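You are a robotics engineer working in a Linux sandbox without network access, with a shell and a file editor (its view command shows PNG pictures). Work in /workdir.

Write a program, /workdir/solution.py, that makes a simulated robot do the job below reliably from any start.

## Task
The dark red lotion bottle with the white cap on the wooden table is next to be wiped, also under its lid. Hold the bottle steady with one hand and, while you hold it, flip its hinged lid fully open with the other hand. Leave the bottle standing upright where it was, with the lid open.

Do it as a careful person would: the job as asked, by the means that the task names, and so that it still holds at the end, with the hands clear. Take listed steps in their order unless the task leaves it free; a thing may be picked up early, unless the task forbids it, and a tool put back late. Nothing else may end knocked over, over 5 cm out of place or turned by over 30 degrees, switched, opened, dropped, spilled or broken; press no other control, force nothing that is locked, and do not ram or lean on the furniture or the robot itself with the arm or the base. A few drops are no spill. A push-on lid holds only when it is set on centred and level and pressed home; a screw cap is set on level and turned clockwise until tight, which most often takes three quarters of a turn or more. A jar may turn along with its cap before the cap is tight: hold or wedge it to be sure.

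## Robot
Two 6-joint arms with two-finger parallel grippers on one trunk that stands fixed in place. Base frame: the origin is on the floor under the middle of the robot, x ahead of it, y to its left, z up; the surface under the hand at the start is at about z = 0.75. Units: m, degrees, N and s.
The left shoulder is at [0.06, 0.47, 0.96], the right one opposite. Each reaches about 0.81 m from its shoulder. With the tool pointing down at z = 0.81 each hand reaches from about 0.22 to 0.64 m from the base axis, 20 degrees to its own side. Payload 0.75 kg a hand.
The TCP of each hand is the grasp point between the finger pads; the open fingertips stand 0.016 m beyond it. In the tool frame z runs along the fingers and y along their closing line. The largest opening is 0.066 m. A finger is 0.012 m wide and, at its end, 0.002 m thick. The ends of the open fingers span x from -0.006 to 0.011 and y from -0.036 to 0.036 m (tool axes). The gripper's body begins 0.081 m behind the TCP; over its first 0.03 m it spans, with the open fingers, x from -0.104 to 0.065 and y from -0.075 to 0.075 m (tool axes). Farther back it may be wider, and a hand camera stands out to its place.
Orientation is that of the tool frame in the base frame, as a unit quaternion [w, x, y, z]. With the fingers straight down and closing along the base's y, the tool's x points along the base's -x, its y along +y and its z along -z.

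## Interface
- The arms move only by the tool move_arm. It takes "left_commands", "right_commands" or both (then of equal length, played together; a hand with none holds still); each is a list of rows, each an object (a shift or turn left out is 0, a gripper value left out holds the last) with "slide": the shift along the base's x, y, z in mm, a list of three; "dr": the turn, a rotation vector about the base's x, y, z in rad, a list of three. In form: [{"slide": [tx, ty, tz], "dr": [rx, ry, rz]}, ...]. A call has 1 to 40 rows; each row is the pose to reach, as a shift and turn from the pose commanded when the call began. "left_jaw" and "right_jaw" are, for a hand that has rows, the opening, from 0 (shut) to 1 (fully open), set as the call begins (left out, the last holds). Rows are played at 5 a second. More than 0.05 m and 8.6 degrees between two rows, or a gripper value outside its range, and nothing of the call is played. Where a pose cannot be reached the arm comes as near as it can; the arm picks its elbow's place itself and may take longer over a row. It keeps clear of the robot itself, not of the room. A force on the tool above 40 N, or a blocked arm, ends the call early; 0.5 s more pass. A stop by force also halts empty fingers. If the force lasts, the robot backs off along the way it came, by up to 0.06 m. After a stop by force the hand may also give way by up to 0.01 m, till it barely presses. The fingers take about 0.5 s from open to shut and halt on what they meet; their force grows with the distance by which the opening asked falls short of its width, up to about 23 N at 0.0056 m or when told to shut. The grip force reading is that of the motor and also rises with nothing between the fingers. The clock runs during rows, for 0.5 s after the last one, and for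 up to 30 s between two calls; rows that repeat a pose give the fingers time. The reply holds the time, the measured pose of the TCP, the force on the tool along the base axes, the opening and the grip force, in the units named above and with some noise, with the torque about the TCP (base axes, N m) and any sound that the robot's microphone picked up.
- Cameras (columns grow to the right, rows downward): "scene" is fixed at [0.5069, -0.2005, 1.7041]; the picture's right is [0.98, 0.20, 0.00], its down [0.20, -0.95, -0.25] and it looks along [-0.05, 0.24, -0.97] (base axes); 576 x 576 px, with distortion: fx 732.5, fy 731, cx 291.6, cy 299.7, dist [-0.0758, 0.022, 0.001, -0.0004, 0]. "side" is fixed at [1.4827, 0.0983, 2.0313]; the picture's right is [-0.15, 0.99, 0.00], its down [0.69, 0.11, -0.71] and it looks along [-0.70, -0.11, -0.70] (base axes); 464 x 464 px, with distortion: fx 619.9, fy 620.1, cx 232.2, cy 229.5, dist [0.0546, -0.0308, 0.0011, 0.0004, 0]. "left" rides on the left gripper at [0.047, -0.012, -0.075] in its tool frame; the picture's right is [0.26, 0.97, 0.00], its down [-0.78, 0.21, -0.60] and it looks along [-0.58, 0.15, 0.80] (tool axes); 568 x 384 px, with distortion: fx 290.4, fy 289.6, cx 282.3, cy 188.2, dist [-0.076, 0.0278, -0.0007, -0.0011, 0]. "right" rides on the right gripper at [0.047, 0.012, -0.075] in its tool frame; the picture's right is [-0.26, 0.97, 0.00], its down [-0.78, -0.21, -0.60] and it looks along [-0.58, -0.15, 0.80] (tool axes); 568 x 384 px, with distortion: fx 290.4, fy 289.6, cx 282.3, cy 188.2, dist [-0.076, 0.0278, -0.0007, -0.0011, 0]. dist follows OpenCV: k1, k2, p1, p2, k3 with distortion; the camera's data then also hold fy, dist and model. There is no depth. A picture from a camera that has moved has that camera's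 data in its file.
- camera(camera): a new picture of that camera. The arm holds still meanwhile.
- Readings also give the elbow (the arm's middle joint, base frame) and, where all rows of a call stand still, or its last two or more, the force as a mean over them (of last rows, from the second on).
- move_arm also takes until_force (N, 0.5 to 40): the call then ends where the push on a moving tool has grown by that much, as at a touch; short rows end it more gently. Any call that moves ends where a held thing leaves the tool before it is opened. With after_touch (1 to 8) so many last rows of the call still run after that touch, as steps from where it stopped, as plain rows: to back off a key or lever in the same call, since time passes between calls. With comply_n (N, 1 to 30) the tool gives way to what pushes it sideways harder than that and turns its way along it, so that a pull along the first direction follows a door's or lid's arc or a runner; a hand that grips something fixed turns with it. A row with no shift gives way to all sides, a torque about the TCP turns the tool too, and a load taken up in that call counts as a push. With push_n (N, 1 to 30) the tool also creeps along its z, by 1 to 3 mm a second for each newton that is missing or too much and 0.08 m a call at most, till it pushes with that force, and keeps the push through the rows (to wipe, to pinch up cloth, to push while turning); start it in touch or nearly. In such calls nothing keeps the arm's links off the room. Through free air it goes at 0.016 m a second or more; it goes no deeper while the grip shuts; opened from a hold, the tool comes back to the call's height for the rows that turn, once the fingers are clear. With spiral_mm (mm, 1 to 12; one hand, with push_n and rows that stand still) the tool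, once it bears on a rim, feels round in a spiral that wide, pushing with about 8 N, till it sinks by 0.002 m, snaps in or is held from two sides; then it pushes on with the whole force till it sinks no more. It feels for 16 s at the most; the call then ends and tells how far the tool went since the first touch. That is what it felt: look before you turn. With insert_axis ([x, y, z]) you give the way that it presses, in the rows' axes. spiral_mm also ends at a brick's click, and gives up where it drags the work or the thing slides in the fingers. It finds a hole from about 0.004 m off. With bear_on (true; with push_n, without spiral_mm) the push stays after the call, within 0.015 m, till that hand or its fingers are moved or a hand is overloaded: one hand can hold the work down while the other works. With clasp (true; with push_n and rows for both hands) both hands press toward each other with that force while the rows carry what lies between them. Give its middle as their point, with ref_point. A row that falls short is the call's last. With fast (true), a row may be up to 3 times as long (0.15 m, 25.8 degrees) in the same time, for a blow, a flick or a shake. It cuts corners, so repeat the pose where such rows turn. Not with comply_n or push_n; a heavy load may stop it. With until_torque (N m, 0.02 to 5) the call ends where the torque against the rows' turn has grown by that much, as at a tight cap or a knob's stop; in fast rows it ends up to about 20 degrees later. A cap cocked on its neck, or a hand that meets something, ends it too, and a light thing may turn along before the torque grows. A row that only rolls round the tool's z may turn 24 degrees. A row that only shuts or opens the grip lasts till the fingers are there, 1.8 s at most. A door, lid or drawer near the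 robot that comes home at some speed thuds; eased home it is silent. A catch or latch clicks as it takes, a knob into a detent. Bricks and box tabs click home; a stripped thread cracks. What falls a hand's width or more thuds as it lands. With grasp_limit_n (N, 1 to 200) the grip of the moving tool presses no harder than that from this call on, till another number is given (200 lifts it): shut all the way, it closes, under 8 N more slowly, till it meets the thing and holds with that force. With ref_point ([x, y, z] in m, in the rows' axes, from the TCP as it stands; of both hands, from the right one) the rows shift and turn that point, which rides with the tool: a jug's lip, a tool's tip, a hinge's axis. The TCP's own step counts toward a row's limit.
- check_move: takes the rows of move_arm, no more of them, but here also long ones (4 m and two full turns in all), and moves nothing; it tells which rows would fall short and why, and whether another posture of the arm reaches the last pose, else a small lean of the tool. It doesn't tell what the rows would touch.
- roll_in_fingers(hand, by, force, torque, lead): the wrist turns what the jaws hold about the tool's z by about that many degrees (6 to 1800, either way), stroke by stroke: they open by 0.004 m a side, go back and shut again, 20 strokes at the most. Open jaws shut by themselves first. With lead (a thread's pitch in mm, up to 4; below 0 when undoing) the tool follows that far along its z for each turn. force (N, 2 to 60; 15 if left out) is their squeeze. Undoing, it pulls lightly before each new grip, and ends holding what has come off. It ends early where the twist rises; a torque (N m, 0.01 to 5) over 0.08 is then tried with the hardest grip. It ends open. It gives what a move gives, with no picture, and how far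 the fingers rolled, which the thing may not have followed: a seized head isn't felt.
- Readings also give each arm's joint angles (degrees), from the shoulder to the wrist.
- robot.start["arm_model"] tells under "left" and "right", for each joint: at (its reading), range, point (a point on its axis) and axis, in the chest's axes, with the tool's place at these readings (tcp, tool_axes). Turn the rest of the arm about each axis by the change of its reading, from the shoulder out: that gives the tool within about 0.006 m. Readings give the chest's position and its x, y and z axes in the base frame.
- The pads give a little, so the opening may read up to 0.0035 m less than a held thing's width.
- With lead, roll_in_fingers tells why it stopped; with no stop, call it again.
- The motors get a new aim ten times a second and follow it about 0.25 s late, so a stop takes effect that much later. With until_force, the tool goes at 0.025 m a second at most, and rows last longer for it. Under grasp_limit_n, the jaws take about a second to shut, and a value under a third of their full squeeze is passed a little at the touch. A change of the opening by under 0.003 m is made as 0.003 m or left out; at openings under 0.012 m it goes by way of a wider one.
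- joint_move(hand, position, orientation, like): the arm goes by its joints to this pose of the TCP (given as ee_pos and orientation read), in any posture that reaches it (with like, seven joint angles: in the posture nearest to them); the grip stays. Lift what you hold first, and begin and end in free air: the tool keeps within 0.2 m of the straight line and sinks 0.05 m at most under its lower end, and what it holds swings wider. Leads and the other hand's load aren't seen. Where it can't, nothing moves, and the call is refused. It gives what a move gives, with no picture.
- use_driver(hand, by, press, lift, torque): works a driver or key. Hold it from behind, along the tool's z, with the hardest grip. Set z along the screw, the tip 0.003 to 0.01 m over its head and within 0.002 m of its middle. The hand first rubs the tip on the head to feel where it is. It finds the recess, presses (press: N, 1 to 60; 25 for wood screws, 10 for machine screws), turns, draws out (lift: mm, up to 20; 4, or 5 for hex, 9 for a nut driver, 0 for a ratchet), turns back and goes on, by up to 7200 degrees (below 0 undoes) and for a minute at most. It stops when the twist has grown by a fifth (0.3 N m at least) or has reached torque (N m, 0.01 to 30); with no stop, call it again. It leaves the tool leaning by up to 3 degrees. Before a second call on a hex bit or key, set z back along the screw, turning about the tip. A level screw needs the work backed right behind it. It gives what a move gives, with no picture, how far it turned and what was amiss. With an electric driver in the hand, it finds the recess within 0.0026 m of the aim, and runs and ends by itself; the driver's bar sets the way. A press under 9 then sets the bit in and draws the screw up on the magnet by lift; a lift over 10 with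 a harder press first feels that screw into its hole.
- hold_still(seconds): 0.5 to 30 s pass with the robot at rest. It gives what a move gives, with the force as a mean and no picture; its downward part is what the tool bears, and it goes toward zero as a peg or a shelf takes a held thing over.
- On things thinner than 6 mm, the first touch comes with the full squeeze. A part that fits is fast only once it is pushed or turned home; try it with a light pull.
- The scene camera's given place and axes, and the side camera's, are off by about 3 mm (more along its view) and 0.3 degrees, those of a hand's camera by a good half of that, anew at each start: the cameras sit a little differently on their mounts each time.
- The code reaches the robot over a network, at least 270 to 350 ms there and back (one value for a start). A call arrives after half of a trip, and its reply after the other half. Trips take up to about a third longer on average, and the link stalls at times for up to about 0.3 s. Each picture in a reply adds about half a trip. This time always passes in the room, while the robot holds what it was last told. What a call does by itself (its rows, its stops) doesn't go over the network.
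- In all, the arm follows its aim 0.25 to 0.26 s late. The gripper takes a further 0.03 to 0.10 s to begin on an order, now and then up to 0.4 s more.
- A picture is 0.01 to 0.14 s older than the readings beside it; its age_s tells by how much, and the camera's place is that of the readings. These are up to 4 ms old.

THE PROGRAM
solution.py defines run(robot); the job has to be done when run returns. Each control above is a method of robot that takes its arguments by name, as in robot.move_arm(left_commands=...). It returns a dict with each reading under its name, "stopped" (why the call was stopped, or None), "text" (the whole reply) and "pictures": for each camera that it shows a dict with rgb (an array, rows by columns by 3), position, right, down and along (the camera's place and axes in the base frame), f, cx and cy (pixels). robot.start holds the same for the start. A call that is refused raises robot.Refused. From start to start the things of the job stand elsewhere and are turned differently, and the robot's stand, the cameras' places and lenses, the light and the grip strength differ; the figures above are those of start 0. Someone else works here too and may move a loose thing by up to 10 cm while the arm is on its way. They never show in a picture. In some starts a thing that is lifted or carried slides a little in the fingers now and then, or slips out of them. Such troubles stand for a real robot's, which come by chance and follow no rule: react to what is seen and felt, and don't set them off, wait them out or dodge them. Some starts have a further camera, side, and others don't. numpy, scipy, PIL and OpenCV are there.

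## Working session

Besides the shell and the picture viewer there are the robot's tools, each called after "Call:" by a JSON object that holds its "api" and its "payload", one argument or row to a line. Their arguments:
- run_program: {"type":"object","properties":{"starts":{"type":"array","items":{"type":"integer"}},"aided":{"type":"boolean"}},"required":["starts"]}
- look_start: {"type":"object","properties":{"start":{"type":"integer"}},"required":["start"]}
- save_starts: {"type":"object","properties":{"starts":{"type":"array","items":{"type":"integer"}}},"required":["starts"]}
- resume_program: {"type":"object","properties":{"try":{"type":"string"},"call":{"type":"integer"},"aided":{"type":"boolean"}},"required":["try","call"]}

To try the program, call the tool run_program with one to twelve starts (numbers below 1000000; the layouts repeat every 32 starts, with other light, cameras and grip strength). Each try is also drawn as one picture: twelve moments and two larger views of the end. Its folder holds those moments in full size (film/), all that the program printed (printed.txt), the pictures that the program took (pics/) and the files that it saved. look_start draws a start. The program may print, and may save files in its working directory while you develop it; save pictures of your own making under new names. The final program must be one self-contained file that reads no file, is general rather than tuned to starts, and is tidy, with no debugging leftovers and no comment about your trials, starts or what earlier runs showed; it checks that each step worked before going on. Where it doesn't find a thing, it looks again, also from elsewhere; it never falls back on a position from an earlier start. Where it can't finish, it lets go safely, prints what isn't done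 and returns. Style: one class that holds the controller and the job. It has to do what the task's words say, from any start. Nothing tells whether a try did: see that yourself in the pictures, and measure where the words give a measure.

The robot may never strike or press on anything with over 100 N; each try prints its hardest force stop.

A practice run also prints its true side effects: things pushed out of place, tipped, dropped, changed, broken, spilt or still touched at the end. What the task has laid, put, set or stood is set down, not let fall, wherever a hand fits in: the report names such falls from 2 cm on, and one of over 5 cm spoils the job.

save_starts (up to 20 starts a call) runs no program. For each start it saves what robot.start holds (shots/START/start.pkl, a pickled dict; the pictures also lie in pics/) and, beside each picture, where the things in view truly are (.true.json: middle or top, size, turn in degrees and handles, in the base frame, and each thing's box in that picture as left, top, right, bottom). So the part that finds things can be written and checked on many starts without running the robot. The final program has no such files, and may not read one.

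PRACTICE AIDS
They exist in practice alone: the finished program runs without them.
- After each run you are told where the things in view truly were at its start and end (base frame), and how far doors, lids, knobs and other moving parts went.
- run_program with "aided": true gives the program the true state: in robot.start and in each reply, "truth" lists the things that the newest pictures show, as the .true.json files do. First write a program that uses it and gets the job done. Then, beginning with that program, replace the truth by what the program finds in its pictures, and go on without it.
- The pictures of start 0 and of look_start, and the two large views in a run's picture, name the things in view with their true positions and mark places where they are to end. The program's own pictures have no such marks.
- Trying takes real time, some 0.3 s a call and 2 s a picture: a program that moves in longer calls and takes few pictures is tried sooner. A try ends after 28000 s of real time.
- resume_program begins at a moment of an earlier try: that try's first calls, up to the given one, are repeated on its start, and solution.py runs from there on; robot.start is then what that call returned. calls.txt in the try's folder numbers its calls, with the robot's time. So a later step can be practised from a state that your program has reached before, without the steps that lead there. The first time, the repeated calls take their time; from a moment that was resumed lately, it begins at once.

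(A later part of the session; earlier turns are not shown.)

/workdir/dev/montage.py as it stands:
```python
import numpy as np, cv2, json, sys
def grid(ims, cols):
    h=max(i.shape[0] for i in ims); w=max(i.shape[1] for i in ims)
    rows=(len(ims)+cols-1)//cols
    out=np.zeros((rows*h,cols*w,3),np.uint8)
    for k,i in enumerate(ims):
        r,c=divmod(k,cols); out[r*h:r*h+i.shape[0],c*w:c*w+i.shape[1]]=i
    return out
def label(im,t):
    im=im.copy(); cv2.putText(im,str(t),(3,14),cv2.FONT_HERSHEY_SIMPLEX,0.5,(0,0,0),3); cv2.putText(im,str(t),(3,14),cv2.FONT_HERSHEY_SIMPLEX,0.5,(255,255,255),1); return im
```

View /workdir/v/a.png

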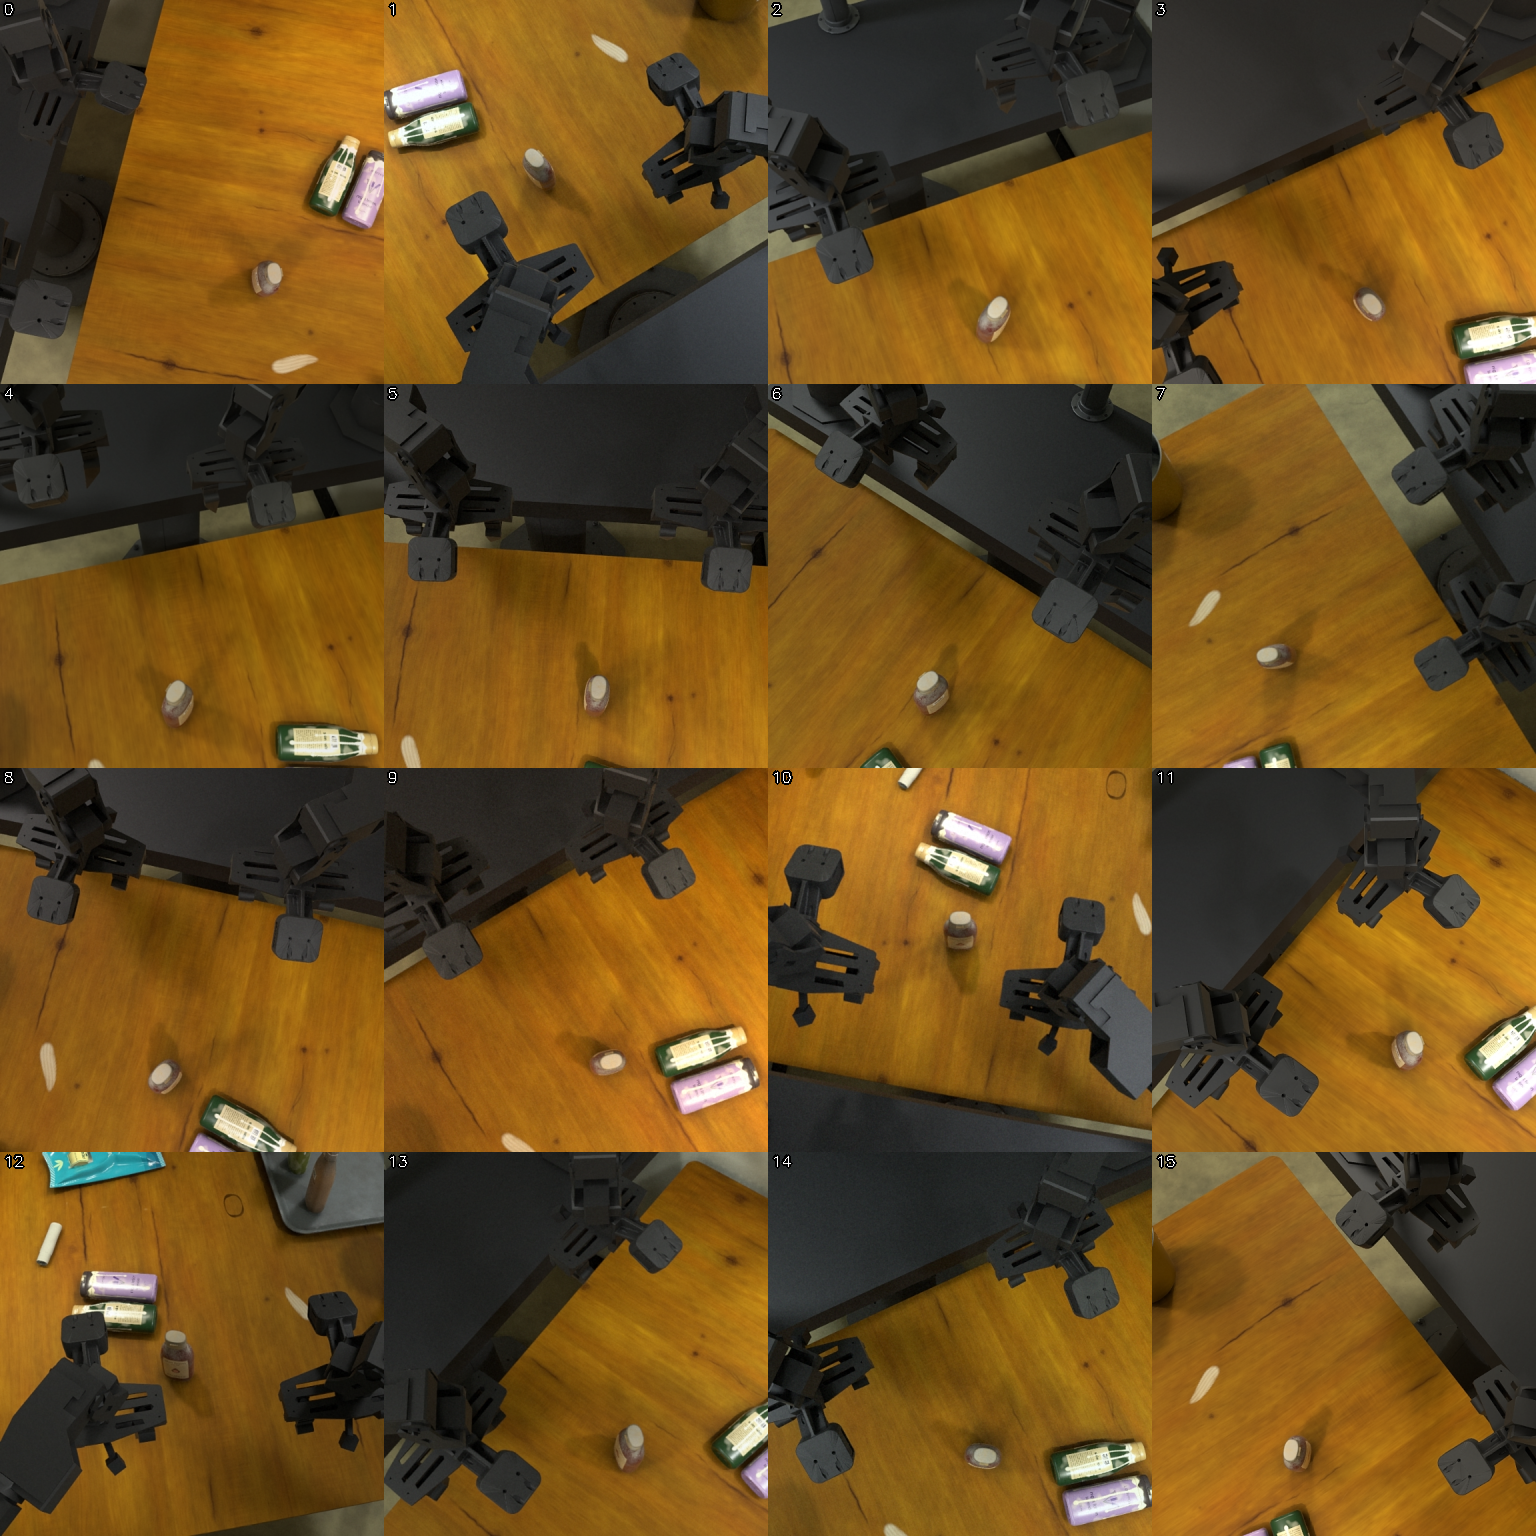

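View /workdir/v/b.png

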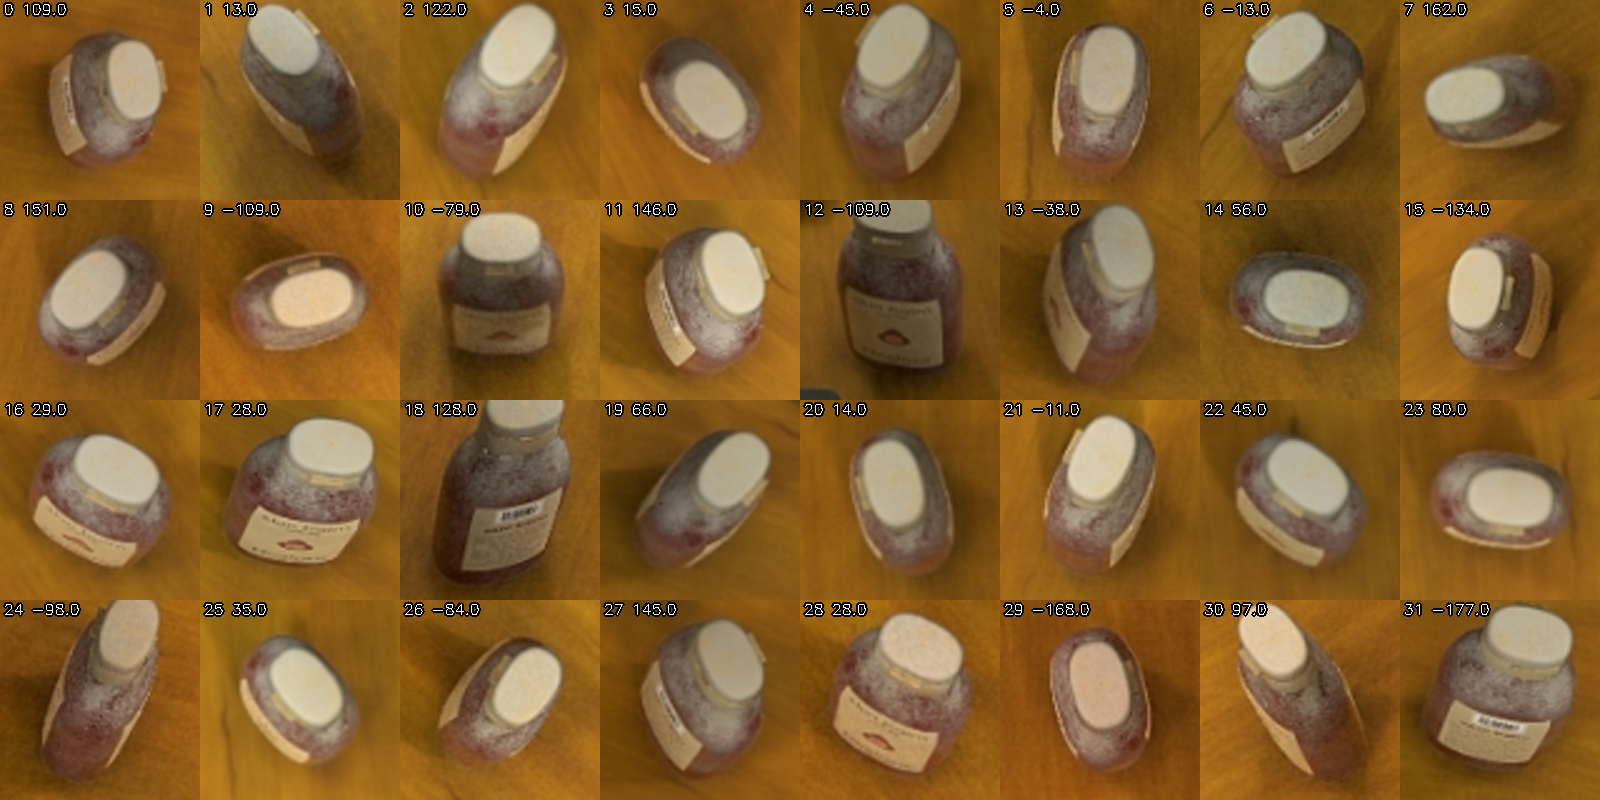

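```bash
cd /workdir; cat > dev/m2.py <<'EOF'
import sys; sys.path.insert(0,'dev')
from montage import *
ims=[label(cv2.imread(f'shots/{s}/pics/000_side.png'),s) for s in (1,5,8,12,22,31)]
cv2.imwrite('v/a.png',grid(ims,3))
for s in range(0,12):
    print(s,open(f'shots/{s}/pics/000_side.json').read())
for s in range(0,6):
    print(s,open(f'shots/{s}/pics/000_left.json').read())
    print(s,open(f'shots/{s}/pics/000_scene.json').read())
EOF
python3 dev/m2.py; python3 -c "
import pickle
for s in (0,1,2,3):
    d=pickle.load(open(f'shots/{s}/start.pkl','rb'))
    print(d['arm_model']['left']['point'][:2],d['arm_model']['right']['point'][:2], d['arm_model']['left']['range'],d['left_orientation'])
"
```

```text
0 {"position": [1.4827, 0.0983, 2.0313], "right": [-0.1511, 0.9885, 0.0], "down": [0.6936, 0.106, -0.7126], "along": [-0.7044, -0.1077, -0.7016], "f": 619.9, "cx": 232.2, "cy": 229.5, "fy": 620.1, "dist": [0.0546, -0.0308, 0.0011, 0.0004, 0], "model": "radial", "age_s": 0.138}
1 {"position": [0.5224, -0.4929, 1.3888], "right": [0.965, 0.2622, 0.0], "down": [0.1418, -0.5218, -0.8412], "along": [-0.2206, 0.8118, -0.5407], "f": 619.9, "cx": 232.2, "cy": 229.5, "fy": 620.1, "dist": [0.0546, -0.0308, 0.0011, 0.0004, 0], "model": "radial", "age_s": 0.068}
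2 {"position": [1.7328, 0.3342, 2.3232], "right": [-0.1995, 0.9799, 0.0], "down": [0.6771, 0.1379, -0.7228], "along": [-0.7083, -0.1442, -0.691], "f": 619.9, "cx": 232.2, "cy": 229.5, "fy": 620.1, "dist": [0.0546, -0.0308, 0.0011, 0.0004, 0], "model": "radial", "age_s": 0.026}
3 {"position": [0.9258, -0.8761, 2.0237], "right": [0.8355, 0.5495, 0.0], "down": [0.3894, -0.592, -0.7056], "along": [-0.3877, 0.5895, -0.7086], "f": 619.9, "cx": 232.2, "cy": 229.5, "fy": 620.1, "dist": [0.0546, -0.0308, 0.0011, 0.0004, 0], "model": "radial", "age_s": 0.04}
4 {"position": [1.1699, 0.3046, 1.6256], "right": [-0.4207, 0.9072, 0.0], "down": [0.5586, 0.259, -0.788], "along": [-0.7149, -0.3315, -0.6157], "f": 619.9, "cx": 232.2, "cy": 229.5, "fy": 620.1, "dist": [0.0546, -0.0308, 0.0011, 0.0004, 0], "model": "radial", "age_s": 0.02}
5 {"position": [0.5384, -0.6037, 1.7376], "right": [0.9996, 0.0271, 0.0], "down": [0.0187, -0.6924, -0.7212], "along": [-0.0195, 0.721, -0.6927], "f": 619.9, "cx": 232.2, "cy": 229.5, "fy": 620.1, "dist": [0.0546, -0.0308, 0.0011, 0.0004, 0], "model": "radial", "age_s": 0.105}
6 {"position": [0.2398, -0.4902, 1.3633], "right": [0.9828, -0.1844, 0.0], "down": [-0.0894, -0.4764, -0.8747], "along": [0.1613, 0.8597, -0.4847], "f": 619.9, "cx": 232.2, "cy": 229.5, "fy": 620.1, "dist": [0.0546, -0.0308, 0.0011, 0.0004, 0], "model": "radial", "age_s": 0.021}
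7 {"position": [1.1329, 0.4626, 1.6228], "right": [-0.602, 0.7985, 0.0], "down": [0.4765, 0.3592, -0.8024], "along": [-0.6407, -0.4831, -0.5967], "f": 619.9, "cx": 232.2, "cy": 229.5, "fy": 620.1, "dist": [0.0546, -0.0308, 0.0011, 0.0004, 0], "model": "radial", "age_s": 0.047}
8 {"position": [1.1519, 0.4117, 1.6171], "right": [-0.4378, 0.8991, 0.0], "down": [0.5534, 0.2694, -0.7881], "along": [-0.7086, -0.345, -0.6155], "f": 619.9, "cx": 232.2, "cy": 229.5, "fy": 620.1, "dist": [0.0546, -0.0308, 0.0011, 0.0004, 0], "model": "radial", "age_s": 0.017}
9 {"position": [1.1222, -0.4842, 1.5792], "right": [0.5361, 0.8441, 0.0], "down": [0.4887, -0.3104, -0.8154], "along": [-0.6883, 0.4372, -0.5789], "f": 619.9, "cx": 232.2, "cy": 229.5, "fy": 620.1, "dist": [0.0546, -0.0308, 0.0011, 0.0004, 0], "model": "radial", "age_s": 0.084}
10 {"position": [1.3154, 0.5276, 1.9769], "right": [-0.3948, 0.9188, 0.0], "down": [0.6299, 0.2707, -0.7279], "along": [-0.6688, -0.2874, -0.6856], "f": 619.9, "cx": 232.2, "cy": 229.5, "fy": 620.1, "dist": [0.0546, -0.0308, 0.0011, 0.0004, 0], "model": "radial", "age_s": 0.061}
11 {"position": [0.8071, 0.329, 1.3677], "right": [-0.5757, 0.8177, 0.0], "down": [0.4662, 0.3282, -0.8216], "along": [-0.6718, -0.473, -0.5701], "f": 619.9, "cx": 232.2, "cy": 229.5, "fy": 620.1, "dist": [0.0546, -0.0308, 0.0011, 0.0004, 0], "model": "radial", "age_s": 0.041}
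0 {"position": [0.2403, 0.0334, 1.1596], "right": [-0.2545, 0.967, 0.0102], "down": [0.778, 0.1985, 0.596], "along": [0.5744, 0.1595, -0.803], "f": 290.4, "cx": 282.3, "cy": 188.2, "fy": 289.6, "dist": [-0.076, 0.0278, -0.0007, -0.0011, 0], "model": "radial", "age_s": 0.129}
0 {"position": [0.5069, -0.2005, 1.7041], "right": [0.9792, 0.203, 0.0], "down": [0.1967, -0.9488, -0.247], "along": [-0.0501, 0.2418, -0.969], "f": 732.5, "cx": 291.6, "cy": 299.7, "fy": 731.0, "dist": [-0.0758, 0.022, 0.001, -0.0004, 0], "model": "radial", "age_s": 0.116}
1 {"position": [0.2674, 0.1507, 1.1464], "right": [-0.2533, 0.9673, 0.0127], "down": [0.7807, 0.1966, 0.5931], "along": [0.5712, 0.1601, -0.805], "f": 290.4, "cx": 282.3, "cy": 188.2, "fy": 289.6, "dist": [-0.076, 0.0278, -0.0007, -0.0011, 0], "model": "radial", "age_s": 0.046}
1 {"position": [0.309, 0.09, 1.6615], "right": [-0.5129, -0.8584, 0.0], "down": [-0.8508, 0.5084, -0.1329], "along": [0.1141, -0.0682, -0.9911], "f": 732.5, "cx": 291.6, "cy": 299.7, "fy": 731.0, "dist": [-0.0758, 0.022, 0.001, -0.0004, 0], "model": "radial", "age_s": 0.086}
2 {"position": [0.2603, 0.1648, 1.1909], "right": [-0.2552, 0.9668, 0.0092], "down": [0.778, 0.1996, 0.5958], "along": [0.5743, 0.1591, -0.8031], "f": 290.4, "cx": 282.3, "cy": 188.2, "fy": 289.6, "dist": [-0.076, 0.0278, -0.0007, -0.0011, 0], "model": "radial", "age_s": 0.039}
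2 {"position": [0.6202, -0.0307, 1.6167], "right": [0.3554, 0.9347, 0.0], "down": [0.8501, -0.3232, -0.4158], "along": [-0.3886, 0.1478, -0.9095], "f": 732.5, "cx": 291.6, "cy": 299.7, "fy": 731.0, "dist": [-0.0758, 0.022, 0.001, -0.0004, 0], "model": "radial", "age_s": 0.049}
3 {"position": [0.2289, 0.0783, 1.1575], "right": [-0.2555, 0.9667, 0.0134], "down": [0.7797, 0.1978, 0.5941], "along": [0.5717, 0.1622, -0.8043], "f": 290.4, "cx": 282.3, "cy": 188.2, "fy": 289.6, "dist": [-0.076, 0.0278, -0.0007, -0.0011, 0], "model": "radial", "age_s": 0.05}
3 {"position": [0.4682, -0.08, 1.6588], "right": [0.4293, 0.9032, 0.0], "down": [0.8818, -0.4191, -0.2162], "along": [-0.1953, 0.0928, -0.9763], "f": 732.5, "cx": 291.6, "cy": 299.7, "fy": 731.0, "dist": [-0.0758, 0.022, 0.001, -0.0004, 0], "model": "radial", "age_s": 0.046}
4 {"position": [0.3024, 0.0502, 1.1115], "right": [-0.2549, 0.9668, 0.0145], "down": [0.7808, 0.197, 0.593], "along": [0.5704, 0.1625, -0.805], "f": 290.4, "cx": 282.3, "cy": 188.2, "fy": 289.6, "dist": [-0.076, 0.0278, -0.0007, -0.0011, 0], "model": "radial", "age_s": 0.039}
4 {"position": [0.7198, -0.0968, 1.6153], "right": [0.23, 0.9732, 0.0], "down": [0.8812, -0.2082, -0.4244], "along": [-0.413, 0.0976, -0.9055], "f": 732.5, "cx": 291.6, "cy": 299.7, "fy": 731.0, "dist": [-0.0758, 0.022, 0.001, -0.0004, 0], "model": "radial", "age_s": 0.014}
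5 {"position": [0.2877, 0.2383, 1.1142], "right": [-0.2535, 0.9673, 0.0061], "down": [0.7813, 0.201, 0.5909], "along": [0.5703, 0.1546, -0.8067], "f": 290.4, "cx": 282.3, "cy": 188.2, "fy": 289.6, "dist": [-0.076, 0.0278, -0.0007, -0.0011, 0], "model": "radial", "age_s": 0.126}
5 {"position": [0.6208, 0.1083, 1.6388], "right": [-0.0634, 0.998, 0.0], "down": [0.9407, 0.0598, -0.3339], "along": [-0.3333, -0.0212, -0.9426], "f": 732.5, "cx": 291.6, "cy": 299.7, "fy": 731.0, "dist": [-0.0758, 0.022, 0.001, -0.0004, 0], "model": "radial", "age_s": 0.117}
[[0.06, 0.47, -0.048], [0.06, 0.47, 0.0]] [[0.06, -0.47, -0.0481], [0.06, -0.47, 0.0]] [[-175.0, 175.0], [-104.0, 70.0], [0.0, 0.0], [2.0, 178.0], [-175.0, 175.0], [-105.0, 126.0], [-175.0, 175.0]] [-0.003, 0.0, 1.0, 0.006]
[[0.06, 0.47, -0.0481], [0.06, 0.47, 0.0]] [[0.06, -0.47, -0.048], [0.06, -0.47, 0.0]] [[-175.0, 175.0], [-104.0, 70.0], [0.0, 0.0], [2.0, 178.0], [-175.0, 175.0], [-105.0, 126.0], [-175.0, 175.0]] [-0.004, 0.001, 1.0, 0.005]
[[0.06, 0.47, -0.048], [0.06, 0.47, 0.0]] [[0.06, -0.47, -0.0481], [0.06, -0.47, 0.0]] [[-175.0, 175.0], [-104.0, 70.0], [0.0, 0.0], [2.0, 178.0], [-175.0, 175.0], [-105.0, 126.0], [-175.0, 175.0]] [-0.003, 0.0, 1.0, 0.005]
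[[0.06, 0.47, -0.048], [0.06, 0.47, 0.0]] [[0.06, -0.47, -0.0481], [0.06, -0.47, 0.0]] [[-175.0, 175.0], [-104.0, 70.0], [0.0, 0.0], [2.0, 178.0], [-175.0, 175.0], [-105.0, 126.0], [-175.0, 175.0]] [-0.004, 0.0, 1.0, 0.006]
```

View /workdir/v/a.png

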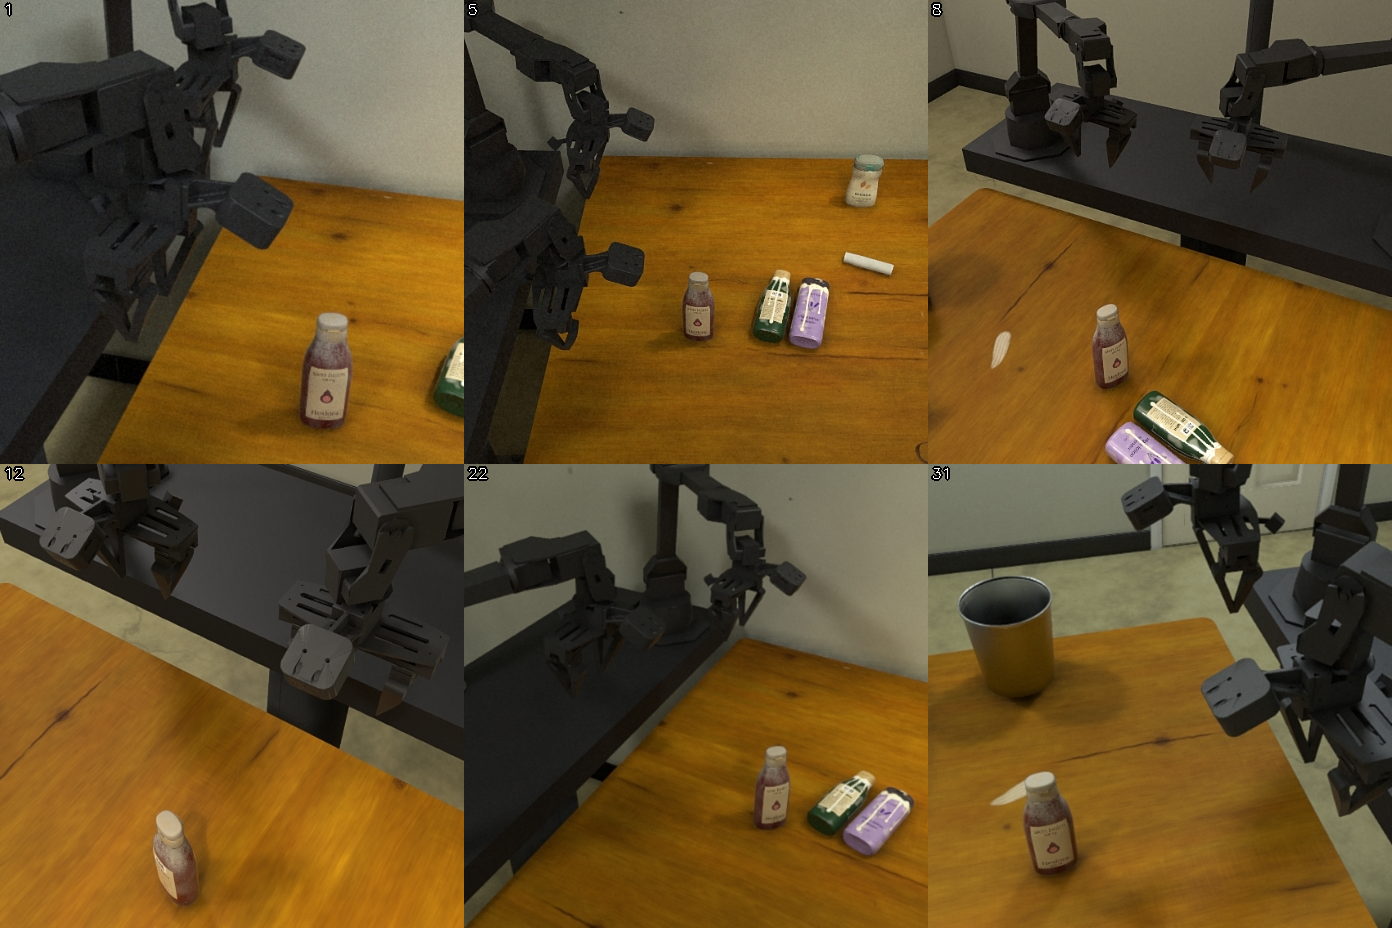

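```bash
cd /workdir; cat > dev/base.py <<'EOF'
import numpy as np, cv2, pickle, json
from scipy.spatial.transform import Rotation as Rot

def unit(v):
    v=np.asarray(v,float); return v/np.linalg.norm(v)
def rot(v): return Rot.from_rotvec(np.asarray(v,float)).as_matrix()
def rotvec(R): return Rot.from_matrix(R).as_rotvec()
def q2R(q): return Rot.from_quat([q[1],q[2],q[3],q[0]]).as_matrix()
def R2q(R):
    x,y,z,w=Rot.from_matrix(R).as_quat(); return [float(w),float(x),float(y),float(z)]
def frame(az,pitch,roll=0):
    a,p=np.radians([az,pitch])
    z=np.array([np.cos(p)*np.cos(a),np.cos(p)*np.sin(a),-np.sin(p)]); y=np.array([-np.sin(a),np.cos(a),0])
    return np.column_stack([np.cross(y,z),y,z])@rot([0,0,np.radians(roll)])
def wrap(a): return (a+180)%360-180

class Kin:
    J=[0,1,3,4,5,6]
    def __init__(s,start,side):
        m=start['arm_model'][side]; c=np.array(start['chest position']); A=np.array(start['chest axes']).T
        s.at=np.array(m['at'])[s.J]; s.range=np.array(m['range'])[s.J]
        s.pts=np.array(m['point'])[s.J]@A.T+c; s.ax=np.array([unit(a) for a in np.array(m['axis'])[s.J]@A.T])
        s.tcp=A@np.array(m['tcp'])+c; s.R=Rot.from_matrix(A@np.array(m['tool_axes']).T).as_matrix()
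        p,R,pts,ax=s.fk(np.zeros(6))
        s.at=np.zeros(6); s.tcp,s.R,s.pts,s.ax=p,R,pts,ax
        s.S,s.E,s.W=pts[1],pts[2],pts[4]
        s.L1=np.linalg.norm(s.E-s.S); s.L2=np.linalg.norm(s.W-s.E); s.w_tool=R.T@(s.W-p)
    def fk(s,q):
        R=np.eye(3); t=np.zeros(3); pts=[]; ax=[]
        for p,a,d in zip(s.pts,s.ax,np.radians(q-s.at)):
            pts.append(R@p+t); ax.append(R@a)
            r=rot(a*d); t=R@(p-r@p)+t; R=R@r
        return R@s.tcp+t,R@s.R,np.array(pts),np.array(ax)
    def ik(s,p,R):
        w=p+R@s.w_tool-s.S; d=np.linalg.norm(w)
        if d>=s.L1+s.L2: return []
        az=np.arctan2(w[1],w[0]); el=np.arcsin(w[2]/d)
        up=el+np.arccos((s.L1**2+d*d-s.L2**2)/(2*s.L1*d)); fore=el-np.arccos((s.L2**2+d*d-s.L1**2)/(2*s.L2*d))
        rad=np.cross(s.ax[1],[0,0,1.]); az0=np.arctan2(rad[1],rad[0])
        e=lambda v: np.arctan2(v[2],v@rad)
        q0=(az-az0)*s.ax[0][2]; q1=e(s.E-s.S)-up; q2=e(s.W-s.E)-fore-q1
        Ra=rot(s.ax[0]*q0)@rot(s.ax[1]*(q1+q2))
        B=np.column_stack([s.ax[3],s.ax[4],np.cross(s.ax[3],s.ax[4])])
        a,b,c=Rot.from_matrix(B.T@Ra.T@R@s.R.T@B).as_euler('XYX',degrees=True)
        sg=np.sign(s.ax[5]@s.ax[3])
        out=[]
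        for aa,bb,cc in ((a,b,c),(a+180,-b,c+180)):
            q=wrap(np.array([*np.degrees([q0,q1,q2]),aa,bb,cc*sg]))
            if np.all(q>=s.range[:,0]) and np.all(q<=s.range[:,1]): out.append(q)
        return out
def q7(q): return [float(x) for x in np.insert(q,2,0)]

class Cam:
    def __init__(s,p):
        s.rgb=p.get('rgb'); s.pos=np.array(p['position'],float)
        s.R=Rot.from_matrix(np.column_stack([p['right'],p['down'],p['along']])).as_matrix()
        s.K=np.array([[p['f'],0,p['cx']],[0,p.get('fy',p['f']),p['cy']],[0,0,1.]]); s.dist=np.array(p.get('dist',np.zeros(5)),float)
    def proj_cam(s,X):
        X=np.asarray(X,float); x=X[...,0]/X[...,2]; y=X[...,1]/X[...,2]; r=x*x+y*y; k1,k2,p1,p2,k3=s.dist
        g=1+r*(k1+r*(k2+r*k3))
        return np.stack([(x*g+2*p1*x*y+p2*(r+2*x*x))*s.K[0,0]+s.K[0,2],(y*g+p1*(r+2*y*y)+2*p2*x*y)*s.K[1,1]+s.K[1,2]],-1)
    def proj(s,X): return s.proj_cam((np.asarray(X,float)-s.pos)@s.R)
    def rays_cam(s,uv):
        n=cv2.undistortPoints(np.asarray(uv,float).reshape(-1,1,2),s.K,s.dist).reshape(-1,2)
        return np.column_stack([n,np.ones(len(n))])
    def rays(s,uv): return s.rays_cam(uv)@s.R.T
    def on_plane(s,uv,z):
        r=s.rays(uv); return s.pos+r*((z-s.pos[2])/r[:,2:3])
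EOF
cat > dev/t1.py <<'EOF'
import sys; sys.path.insert(0,'dev')
from base import *
np.set_printoptions(precision=4,suppress=True,linewidth=150)
d=pickle.load(open('shots/13/start.pkl','rb'))
for side in ('left','right'):
    k=Kin(d,side); print(k.pts,k.ax,k.tcp,k.R,k.L1,k.L2,k.w_tool,sep='\n')
    print(k.ik(np.array(d[side+'_ee_pos']),q2R(d[side+'_orientation'])),d[side+'_joint angles'])
    for p in (0,20,45,70):
        P=np.array([.515,-.031,.9]);R=frame(-38 if side=='left' else 52,p)
        qs=k.ik(P,R); print(p,qs,[np.abs(k.fk(q)[0]-P).max() for q in qs])
EOF
python3 dev/t1.py
```

```text
[[0.0601 0.4699 0.9119]
 [0.0601 0.4699 0.9599]
 [0.1197 0.4699 1.2599]
 [0.1197 0.4699 1.4599]
 [0.1197 0.4699 1.5598]
 [0.1197 0.4698 1.6645]]
[[ 0.      0.     -1.    ]
 [ 0.      1.      0.    ]
 [ 0.      1.     -0.    ]
 [ 0.      0.0001 -1.    ]
 [ 0.0001  1.      0.    ]
 [-0.     -0.     -1.    ]]
[0.1196 0.4698 1.7595]
[[ 1.      0.0009 -0.0008]
 [-0.0009  1.     -0.    ]
 [ 0.0008  0.      1.    ]]
0.3058457944781978
0.29995007916913924
[-0.      0.0001 -0.1997]
[array([52.1026, 18.0413, 69.9892,  0.1106, 92.6405, 51.9531])] [52.1, 18.1, 0.0, 69.9, 0.2, 92.7, 51.9]
0 [array([  51.7784,   49.4077,   84.9769, -160.6674,   46.0009,  166.2634]), array([ 51.7784,  49.4077,  84.9769,  19.3326, -46.0009, -13.7366])] [np.float64(0.00013392938711107027), np.float64(3.421580174498007e-05)]
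20 [array([  51.4445,   42.6045,   82.3921, -138.0737,   19.0826,  144.3117]), array([ 51.4445,  42.6045,  82.3921,  41.9263, -19.0826, -35.6883])] [np.float64(0.00011163353253193509), np.float64(4.6745525011687716e-05)]
45 [array([ 50.2939,  44.3479,  63.4193, -18.    ,  29.1498,  24.5625]), array([  50.2939,   44.3479,   63.4193,  162.    ,  -29.1498, -155.4375])] [np.float64(2.819676718060493e-05), np.float64(0.00011184417224521792)]
70 [] []
[[ 0.0601 -0.4701  0.9118]
 [ 0.0601 -0.4701  0.9599]
 [ 0.1197 -0.4701  1.2599]
 [ 0.1197 -0.4702  1.4598]
 [ 0.1196 -0.4701  1.5598]
 [ 0.1196 -0.4701  1.6647]]
[[ 0.      0.      1.    ]
 [-0.0001  1.      0.    ]
 [-0.0001  1.      0.    ]
 [-0.     -0.      1.    ]
 [-0.      1.     -0.    ]
 [-0.0001  0.      1.    ]]
[ 0.1195 -0.4701  1.7597]
[[ 1.     -0.0009 -0.0009]
 [ 0.0009  1.      0.    ]
 [ 0.0009 -0.      1.    ]]
0.3058278764272479
0.29998483294467737
[-0.0001  0.     -0.1998]
[array([41.1438,  9.4547, 82.1661, -0.0104, 89.067 , 40.9847])] [41.1, 9.4, 0.0, 82.2, 0.0, 89.0, 41.0]
0 [array([  40.318 ,   43.5976,   98.28  ,  165.275 ,   52.7513, -171.018 ]), array([ 40.318 ,  43.5976,  98.28  , -14.725 , -52.7513,   8.982 ])] [np.float64(0.00020154710359668315), np.float64(1.5363773902876687e-05)]
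20 [array([  40.6314,   35.7482,   96.1076,  152.741 ,   23.8305, -158.7526]), array([ 40.6314,  35.7482,  96.1076, -27.259 , -23.8305,  21.2474])] [np.float64(0.00019077762780886354), np.float64(3.579551378252166e-05)]
45 [array([ 41.6969,  35.2891,  80.1878,  20.3811,  21.2613, -26.4717]), array([  41.6969,   35.2891,   80.1878, -159.6189,  -21.2613,  153.5283])] [np.float64(4.554590803229619e-05), np.float64(0.00016550132656348304)]
70 [array([43.0206, 49.072 , 45.4534,  3.3459, 65.7876, -9.866 ])] [np.float64(2.244815377794307e-05)]
```

```bash
cd /workdir; cat > dev/ctl.py <<'EOF'
np.set_printoptions(precision=4,suppress=True,linewidth=170)
class Ctl:
    def __init__(s,robot):
        s.r=robot; s.last=robot.start; s.log=[('start',{},robot.start)]
        s.cmd={h:s.pose(h) for h in ('left','right')}
        s.truth=robot.start.get('truth')
    def pose(s,h): return np.array(s.last[h+'_ee_pos']),q2R(s.last[h+'_orientation'])
    def call(s,name,**kw):
        r=getattr(s.r,name)(**kw); s.log.append((name,kw,r))
        if 'left_ee_pos' in r: s.last=r
        if r.get('truth'): s.truth=r['truth']
        return r
    def save(s): pickle.dump(s.log,open('log.pkl','wb'))
    def things(s):
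        t=s.truth['things'] if isinstance(s.truth,dict) else s.truth
        return {x['name']:x for x in t}
    def report(s,h,tag=''):
        p,R=s.pose(h); c,C=s.cmd[h]; r=s.last
        print(len(s.log)-1,tag,h,'t',r['t'],'p',p,'err',np.round((p-c)*1000,1),np.round(np.degrees(rotvec(R@C.T)),1),'F',r[h+'_ft_force'],'w',r[h+'_width'],r[h+'_grasp_force'],'stop',r.get('stopped'))
    def jmove(s,h,p,R,like=None):
        kw=dict(hand=h,position=[float(x) for x in p],orientation=R2q(R))
        if like is not None: kw['like']=q7(like)
        r=s.call('joint_move',**kw); s.cmd[h]=(np.array(p,float),R); s.report(h,'jmove'); return r
    def path(s,h,poses,jaw=None,tag='path',**kw):
        c,C=s.cmd[h]
        rows=[dict(slide=[float(x) for x in (p-c)*1000],dr=[float(x) for x in rotvec(R@C.T)]) for p,R in poses]
        kw[h+'_commands']=rows
        if jaw is not None: kw[h+'_jaw']=float(jaw)
        r=s.call('move_arm',**kw); s.cmd[h]=(np.array(poses[-1][0]),poses[-1][1]); s.report(h,tag); return r
    def line(s,h,p,R=None,step=0.03,hold=1,tag='line',**kw):
        c,C=s.cmd[h]; R=C if R is None else R; p=np.array(p,float); w=rotvec(R@C.T)
        n=int(max(1,np.ceil(np.linalg.norm(p-c)/step),np.ceil(np.degrees(np.linalg.norm(w))/7)))
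        return s.path(h,[(c+(p-c)*k/n,rot(w*k/n)@C) for k in list(range(1,n+1))+[n]*hold],tag=tag,**kw)
    def look(s,c):
        r=s.call('camera',camera=c); print(len(s.log)-1,'camera',c); return r
EOF
cat > dev/e1.py <<'EOF'
def run(robot):
    c=Ctl(robot)
    try:
        print(robot.start['truth'])
        b=c.things()['dark red bottle']; lid=np.array(b['centre']); lid[2]=0.912; yaw=b['yaw']; tab=yaw-90
        K={h:Kin(robot.start,h) for h in ('left','right')}
        def go(h,p,R):
            qs=K[h].ik(p,R); q=min(qs,key=lambda q:abs(q[3]))
            print('q',q); r=c.jmove(h,p,R,q); print(r[h+'_joint angles']); return r
        c.line('left',[0.3,0.25,1.1])
        R=frame(tab+180,45)
        r=go('right',lid-R[:,2]*0.10+[0,0,.02],R); print(r['text'])
        c.look('right')
        r=c.line('right',lid-R[:,2]*0.045); print(r['text'],list(r),list(r['pictures']))
        r=c.look('right'); print(r['text'],list(r))
        c.line('right',lid-R[:,2]*0.015+[0,0,.012])
        c.look('right'); c.look('side'); c.look('scene')
        c.line('right',lid-R[:,2]*0.045+[0,0,.012],jaw=0,hold=3)
        c.look('right'); c.look('side')
        c.line('right',lid-R[:,2]*0.15,jaw=1)
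        c.line('right',[0.3,-0.3,1.08])
        R=frame(yaw,45)
        go('left',lid-R[:,2]*0.10+[0,0,.02],R)
        c.look('left')
        c.line('left',lid-R[:,2]*0.045)
        c.look('left')
        c.line('left',lid-R[:,2]*0.015+[0,0,.012])
        c.look('left'); c.look('side'); c.look('scene')
        c.line('left',lid-R[:,2]*0.15)
        R=frame(yaw,5); body=lid-[0,0,.075]
        go('left',body-R[:,2]*0.10+[0,0,.07],R)
        c.look('left')
        c.line('left',body-R[:,2]*0.09)
        c.look('left'); c.look('side')
        c.line('left',body-R[:,2]*0.055)
        c.look('left'); c.look('side'); c.look('scene')
    finally: c.save()
EOF
cat dev/base.py dev/ctl.py dev/e1.py > solution.py
```

```text
(no output)
```

Call:
{"api": "run_program", "payload": {
  "starts": [13],
  "aided": true
}}

```text
start 13: the program ran to its end; ended at 35 s after 32 calls; force stops 0; side effects: none; picture: runs/003_start13/film.png
truly, at the start (base frame, m): dark red bottle middle [0.515, -0.031, 0.83], turned -38.0 degrees; dark red bottle's flip lid middle [0.515, -0.031, 0.912], turned to -0.0 degrees (shut 0.0, open 150.0); dark green bottle middle [0.673, 0.141, 0.77], turned 166.0 degrees
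truly, at the end (base frame, m): dark red bottle middle [0.506, -0.039, 0.83], turned -38.0 degrees; dark red bottle's flip lid middle [0.505, -0.039, 0.912], turned to -0.0 degrees (shut 0.0, open 150.0); dark green bottle middle [0.673, 0.141, 0.77], turned 166.0 degrees; lilac bottle middle [0.741, 0.125, 0.767], turned -14.0 degrees; dark green bottle's flip lid middle [0.694, 0.221, 0.77], turned to -0.0 degrees (shut 0.0, open 150.0)
truly, parts that move: dark red bottle's flip lid turns from 0 (shut) to 150 (open) degrees: -0 at the start, -0 to -0 on the way, -0 at the end; dark green bottle's flip lid turns from 0 (shut) to 150 (open) degrees: -0 at the start, -0 to -0 on the way, -0 at the end; lilac bottle's flip lid turns from 0 (shut) to 150 (open) degrees: -0 at the start, -0 to -0 on the way, -0 at the end
urn about the tool's z of: [200.0, -150.0]
chest position: [0.0001, -0.0001, 0.9599]
chest axes: [[1.0, 0.0, 0.0], [0.0, 1.0, 0.0], [0.0, 0.0, 1.0]] ['stopped', 'text', 't', 'left_ee_pos', 'left_orientation', 'left_ft_force', 'left_torque', 'left_width', 'left_grasp_force', 'left_joint angles', 'left_elbow', 'right_ee_pos', 'right_orientation', 'right_ft_force', 'right_torque', 'right_width', 'right_grasp_force', 'right_joint angles', 'right_elbow', "right joints allow a turn about the tool's z of", 'chest position', 'chest axes', 'truth', 'pictures'] []
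5 camera right
taken ['stopped', 'text', 'taken', 'truth', 'pictures']
6 line right t 8.0 p [ 0.506  -0.0438  0.9267] err [-2.5 -4.4 -7.9] [-0.7  0.9  0. ] F [-16.0, -14.3, -0.6] w 0.0659 0.0 stop None
7 camera right
8 camera side
9 camera scene
10 line right t 11.1 p [ 0.4933 -0.0562  0.9248] err [ -2.1  -0.1 -31. ] [-2.2  2.1  0.2] F [15.8, 14.3, -0.9] w 0.0302 31.2 stop None
11 camera right
12 camera side
13 line right t 13.9 p [ 0.4515 -0.1107  0.997 ] err [  1.8   3.9 -21.1] [-1.3  1.7  0.3] F [14.1, 12.7, -1.9] w 0.0659 0.1 stop None
14 line right t 16.7 p [ 0.3014 -0.2976  1.0739] err [ 1.4  2.4 -6.1] [-0.5  0.9  0.3] F [10.6, 8.5, 4.4] w 0.0659 0.0 stop None
q [ 52.1333  23.9986  78.6695 -17.7205  34.5472  24.8024]
15 jmove left t 18.9 p [0.4579 0.0165 0.9925] err [ -1.4   4.  -10.2] [1.  1.3 0.8] F [-9.0, 12.0, -0.4] w 0.0659 0.0 stop None
[52.1, 24.4, 0.0, 79.3, -17.7, 35.2, 25.5]
16 camera left
17 line left t 21.0 p [ 0.4874 -0.0087  0.9343] err [-2.5  2.7 -9.5] [ 1.   1.2 -0. ] F [-11.2, 14.2, 0.6] w 0.0659 0.0 stop None
18 camera left
19 line left t 22.7 p [ 0.5047 -0.0216  0.9254] err [-1.9  2.9 -9.2] [ 0.8  0.9 -0.2] F [-13.7, 16.6, -0.6] w 0.0659 0.1 stop None
20 camera left
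21 camera side
22 camera scene
23 line left t 26.0 p [0.4349 0.035  0.9939] err [  3.5   0.7 -24.2] [2.  1.7 0. ] F [12.5, -14.8, -0.7] w 0.0659 0.0 stop None
q [ 55.2787  33.0514 111.9429  22.0969 -51.8534 -12.5623]
24 jmove left t 28.7 p [0.4373 0.0306 0.9127] err [ 0.8  0.3 -3. ] [ 0.3  0.6 -0.1] F [3.3, -2.7, 6.2] w 0.0659 0.0 stop None
[55.1, 33.2, 0.0, 111.8, 22.0, -51.1, -12.4]
25 camera left
26 line left t 30.8 p [0.4399 0.0268 0.836 ] err [-4.4  2.6 -8.8] [ 1.   0.9 -0. ] F [-6.7, 7.6, 9.2] w 0.0659 0.0 stop None
27 camera left
28 camera side
29 line left t 33.1 p [0.4675 0.0053 0.8336] err [-4.3  2.6 -8.2] [ 0.6  0.9 -0.1] F [-7.8, 9.8, 6.9] w 0.0659 0.0 stop None
30 camera left
31 camera side
32 camera scene
```

```bash
cd /workdir; ls runs/003_start13 runs/003_start13/pics | head -70; head -c 3500 runs/003_start13/printed.txt
```

```text
runs/003_start13:
calls.txt
film
film.png
log.pkl
pics
printed.txt
solution.py

runs/003_start13/pics:
000_left.json
000_left.png
000_right.json
000_right.png
000_scene.json
000_scene.png
000_side.json
000_side.png
003_right.json
003_right.png
006_right.json
006_right.png
008_right.json
008_right.png
009_side.json
009_side.png
010_scene.json
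010_scene.png
012_right.json
012_right.png
013_side.json
013_side.png
018_left.json
018_left.png
020_left.json
020_left.png
023_left.json
023_left.png
024_side.json
024_side.png
025_scene.json
025_scene.png
028_left.json
028_left.png
031_left.json
031_left.png
032_side.json
032_side.png
034_left.json
034_left.png
035_side.json
035_side.png
036_scene.json
036_scene.png
[{'name': 'dark red bottle', 'centre': [0.515, -0.031, 0.83], 'size': [0.06, 0.039, 0.16], 'yaw': -38.0, 'tilt': 0, 'foot_top_z': [0.75, 0.91]}, {'name': "dark red bottle's flip lid", 'centre': [0.515, -0.031, 0.912], 'handles': [[0.507, -0.041, 0.909]], 'moves': 'turns', 'axis': [-0.78, 0.62, 0.0], 'pivot': [0.522, -0.022, 0.907], 'now': -0.0, 'shut_open': [0.0, 150.0]}, {'name': 'dark green bottle', 'centre': [0.673, 0.141, 0.77], 'size': [0.06, 0.039, 0.16], 'yaw': 166.0, 'tilt': 90, 'foot_top_z': [0.75, 0.79]}]
1 line left t 2.1 p [0.3047 0.2469 1.0988] err [ 4.7 -3.1 -1.2] [0.  0.3 0. ] F [10.2, -10.5, 5.1] w 0.0659 0.0 stop None
q [ 39.9859  15.377   91.9497  17.3732  29.4905 -23.8423]
2 jmove right t 4.3 p [ 0.4694 -0.0857  1.0004] err [-2.1  1.  -2.3] [-0.5  0.5  0.3] F [2.4, 3.3, 7.0] w 0.0659 0.0 stop None
[40.2, 15.6, 0.0, 91.8, 17.3, 30.1, -23.8]
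t: 4.3
left_ee_pos: [0.3044, 0.2473, 1.0987]
left_orientation: [-0.008, 0.001, 1.0, 0.004]
left_ft_force: [9.6, -9.3, 4.6]
left_torque: [-0.11, -0.24, 0.02]
left_width: 0.0659
left_grasp_force: 0.1
left_joint angles: [42.2, -4.4, 0.0, 87.8, 0.2, 97.6, 42.1]
left_elbow: [0.0871, 0.4461, 1.2638]
right_ee_pos: [0.4694, -0.0857, 1.0004]
right_orientation: [0.338, -0.408, 0.831, 0.167]
right_ft_force: [2.4, 3.3, 7.0]
right_torque: [-0.28, 0.28, 0.17]
right_width: 0.0659
right_grasp_force: 0.0
right_joint angles: [40.2, 15.6, 0.0, 91.8, 17.3, 30.1, -23.8]
right_elbow: [0.1652, -0.3809, 1.2331]
chest position: [0.0001, -0.0001, 0.9599]
chest axes: [[1.0, 0.0, 0.0], [0.0, 1.0, 0.0], [0.0, 0.0, 1.0]]
3 camera right
4 line right t 6.3 p [ 0.4913 -0.0612  0.9345] err [-4.1 -5.1 -9.3] [-1.   1.2  0.1] F [-12.6, -11.5, 2.0] w 0.0659 0.0 stop None
t: 6.3
left_ee_pos: [0.3043, 0.2474, 1.0986]
left_orientation: [-0.008, 0.001, 1.0, 0.004]
left_ft_force: [8.4, -8.4, 3.7]
left_torque: [-0.14, -0.24, 0.03]
left_width: 0.0659
left_grasp_force: 0.0
left_joint angles: [42.2, -4.5, 0.0, 87.9, 0.2, 97.7, 42.1]
left_elbow: [0.0871, 0.4461, 1.2638]
right_ee_pos: [0.4913, -0.0612, 0.9345]
right_orientation: [0.332, -0.407, 0.835, 0.165]
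right_ft_force: [-12.6, -11.5, 2.0]
right_torque: [-0.32, 0.34, 0.16]
right_width: 0.0659
right_grasp_force: 0.0
right_joint angles: [40.8, 26.2, 0.0, 88.1, 19.6, 24.1, -26.0]
right_elbow: [0.2011, -0.348, 1.203]
right joints allow a turn about the tool's z of: [200.0, -150.0]
chest position: [0.0001, -0.0001, 0.9599]
chest axes: [[1.0, 0.0, 0.0], [0.0, 1.0, 0.0], [0.0, 0.0, 1.0]] ['stopped', 'text', 't', 'left_ee_pos', 'left_orientation', 'left_ft_force', 'left_torque', 'left_width', 'left_grasp_force', 'left_joint angles', 'left_elbow', 'right_ee_pos', 'right_orientation', 'right_ft_force', 'right_torque', 'right_width', 'right_grasp_force', 'right_joint angles', 'right_elbow', "right joints allow a turn about the tool's z of", 'chest position', 'chest axes', 'truth', 'pictures'] []
5 camera right
taken ['stopped', 'text', 'taken', 'truth', 'pictures']
6 line right t 8.0 p [ 0.506  -0.0438  0.9267] err [-2.5 -4.4 -7.9] [-0.7  0.9  0. ] F [-16.0, -14.3, -0.6] w 0.0659 0.0 stop None
7 camera right
8 camera side
9 camera scene
10 line right t 11.1 p [ 0.4933 -0.0562  0.9248] err [ -2.1  -0.1 -31. ] [-2.2  2.1  0.2] F [15.8, 14.3, -0.9] w 0.0302 31.2 stop None
11 camera right
12 camera side
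13 line right t 13.9 p [ 0.4515 -0.1107  0.997 ] err [  1.8   3.9 -21.1] [-1.3  1.7  0.3] F [14.1, 12.7, -1.9] w 0.0659 0.1 stop None
14 line right t 16.7 p [ 0.3014 -0.2976  1.0739] err [ 1.
```

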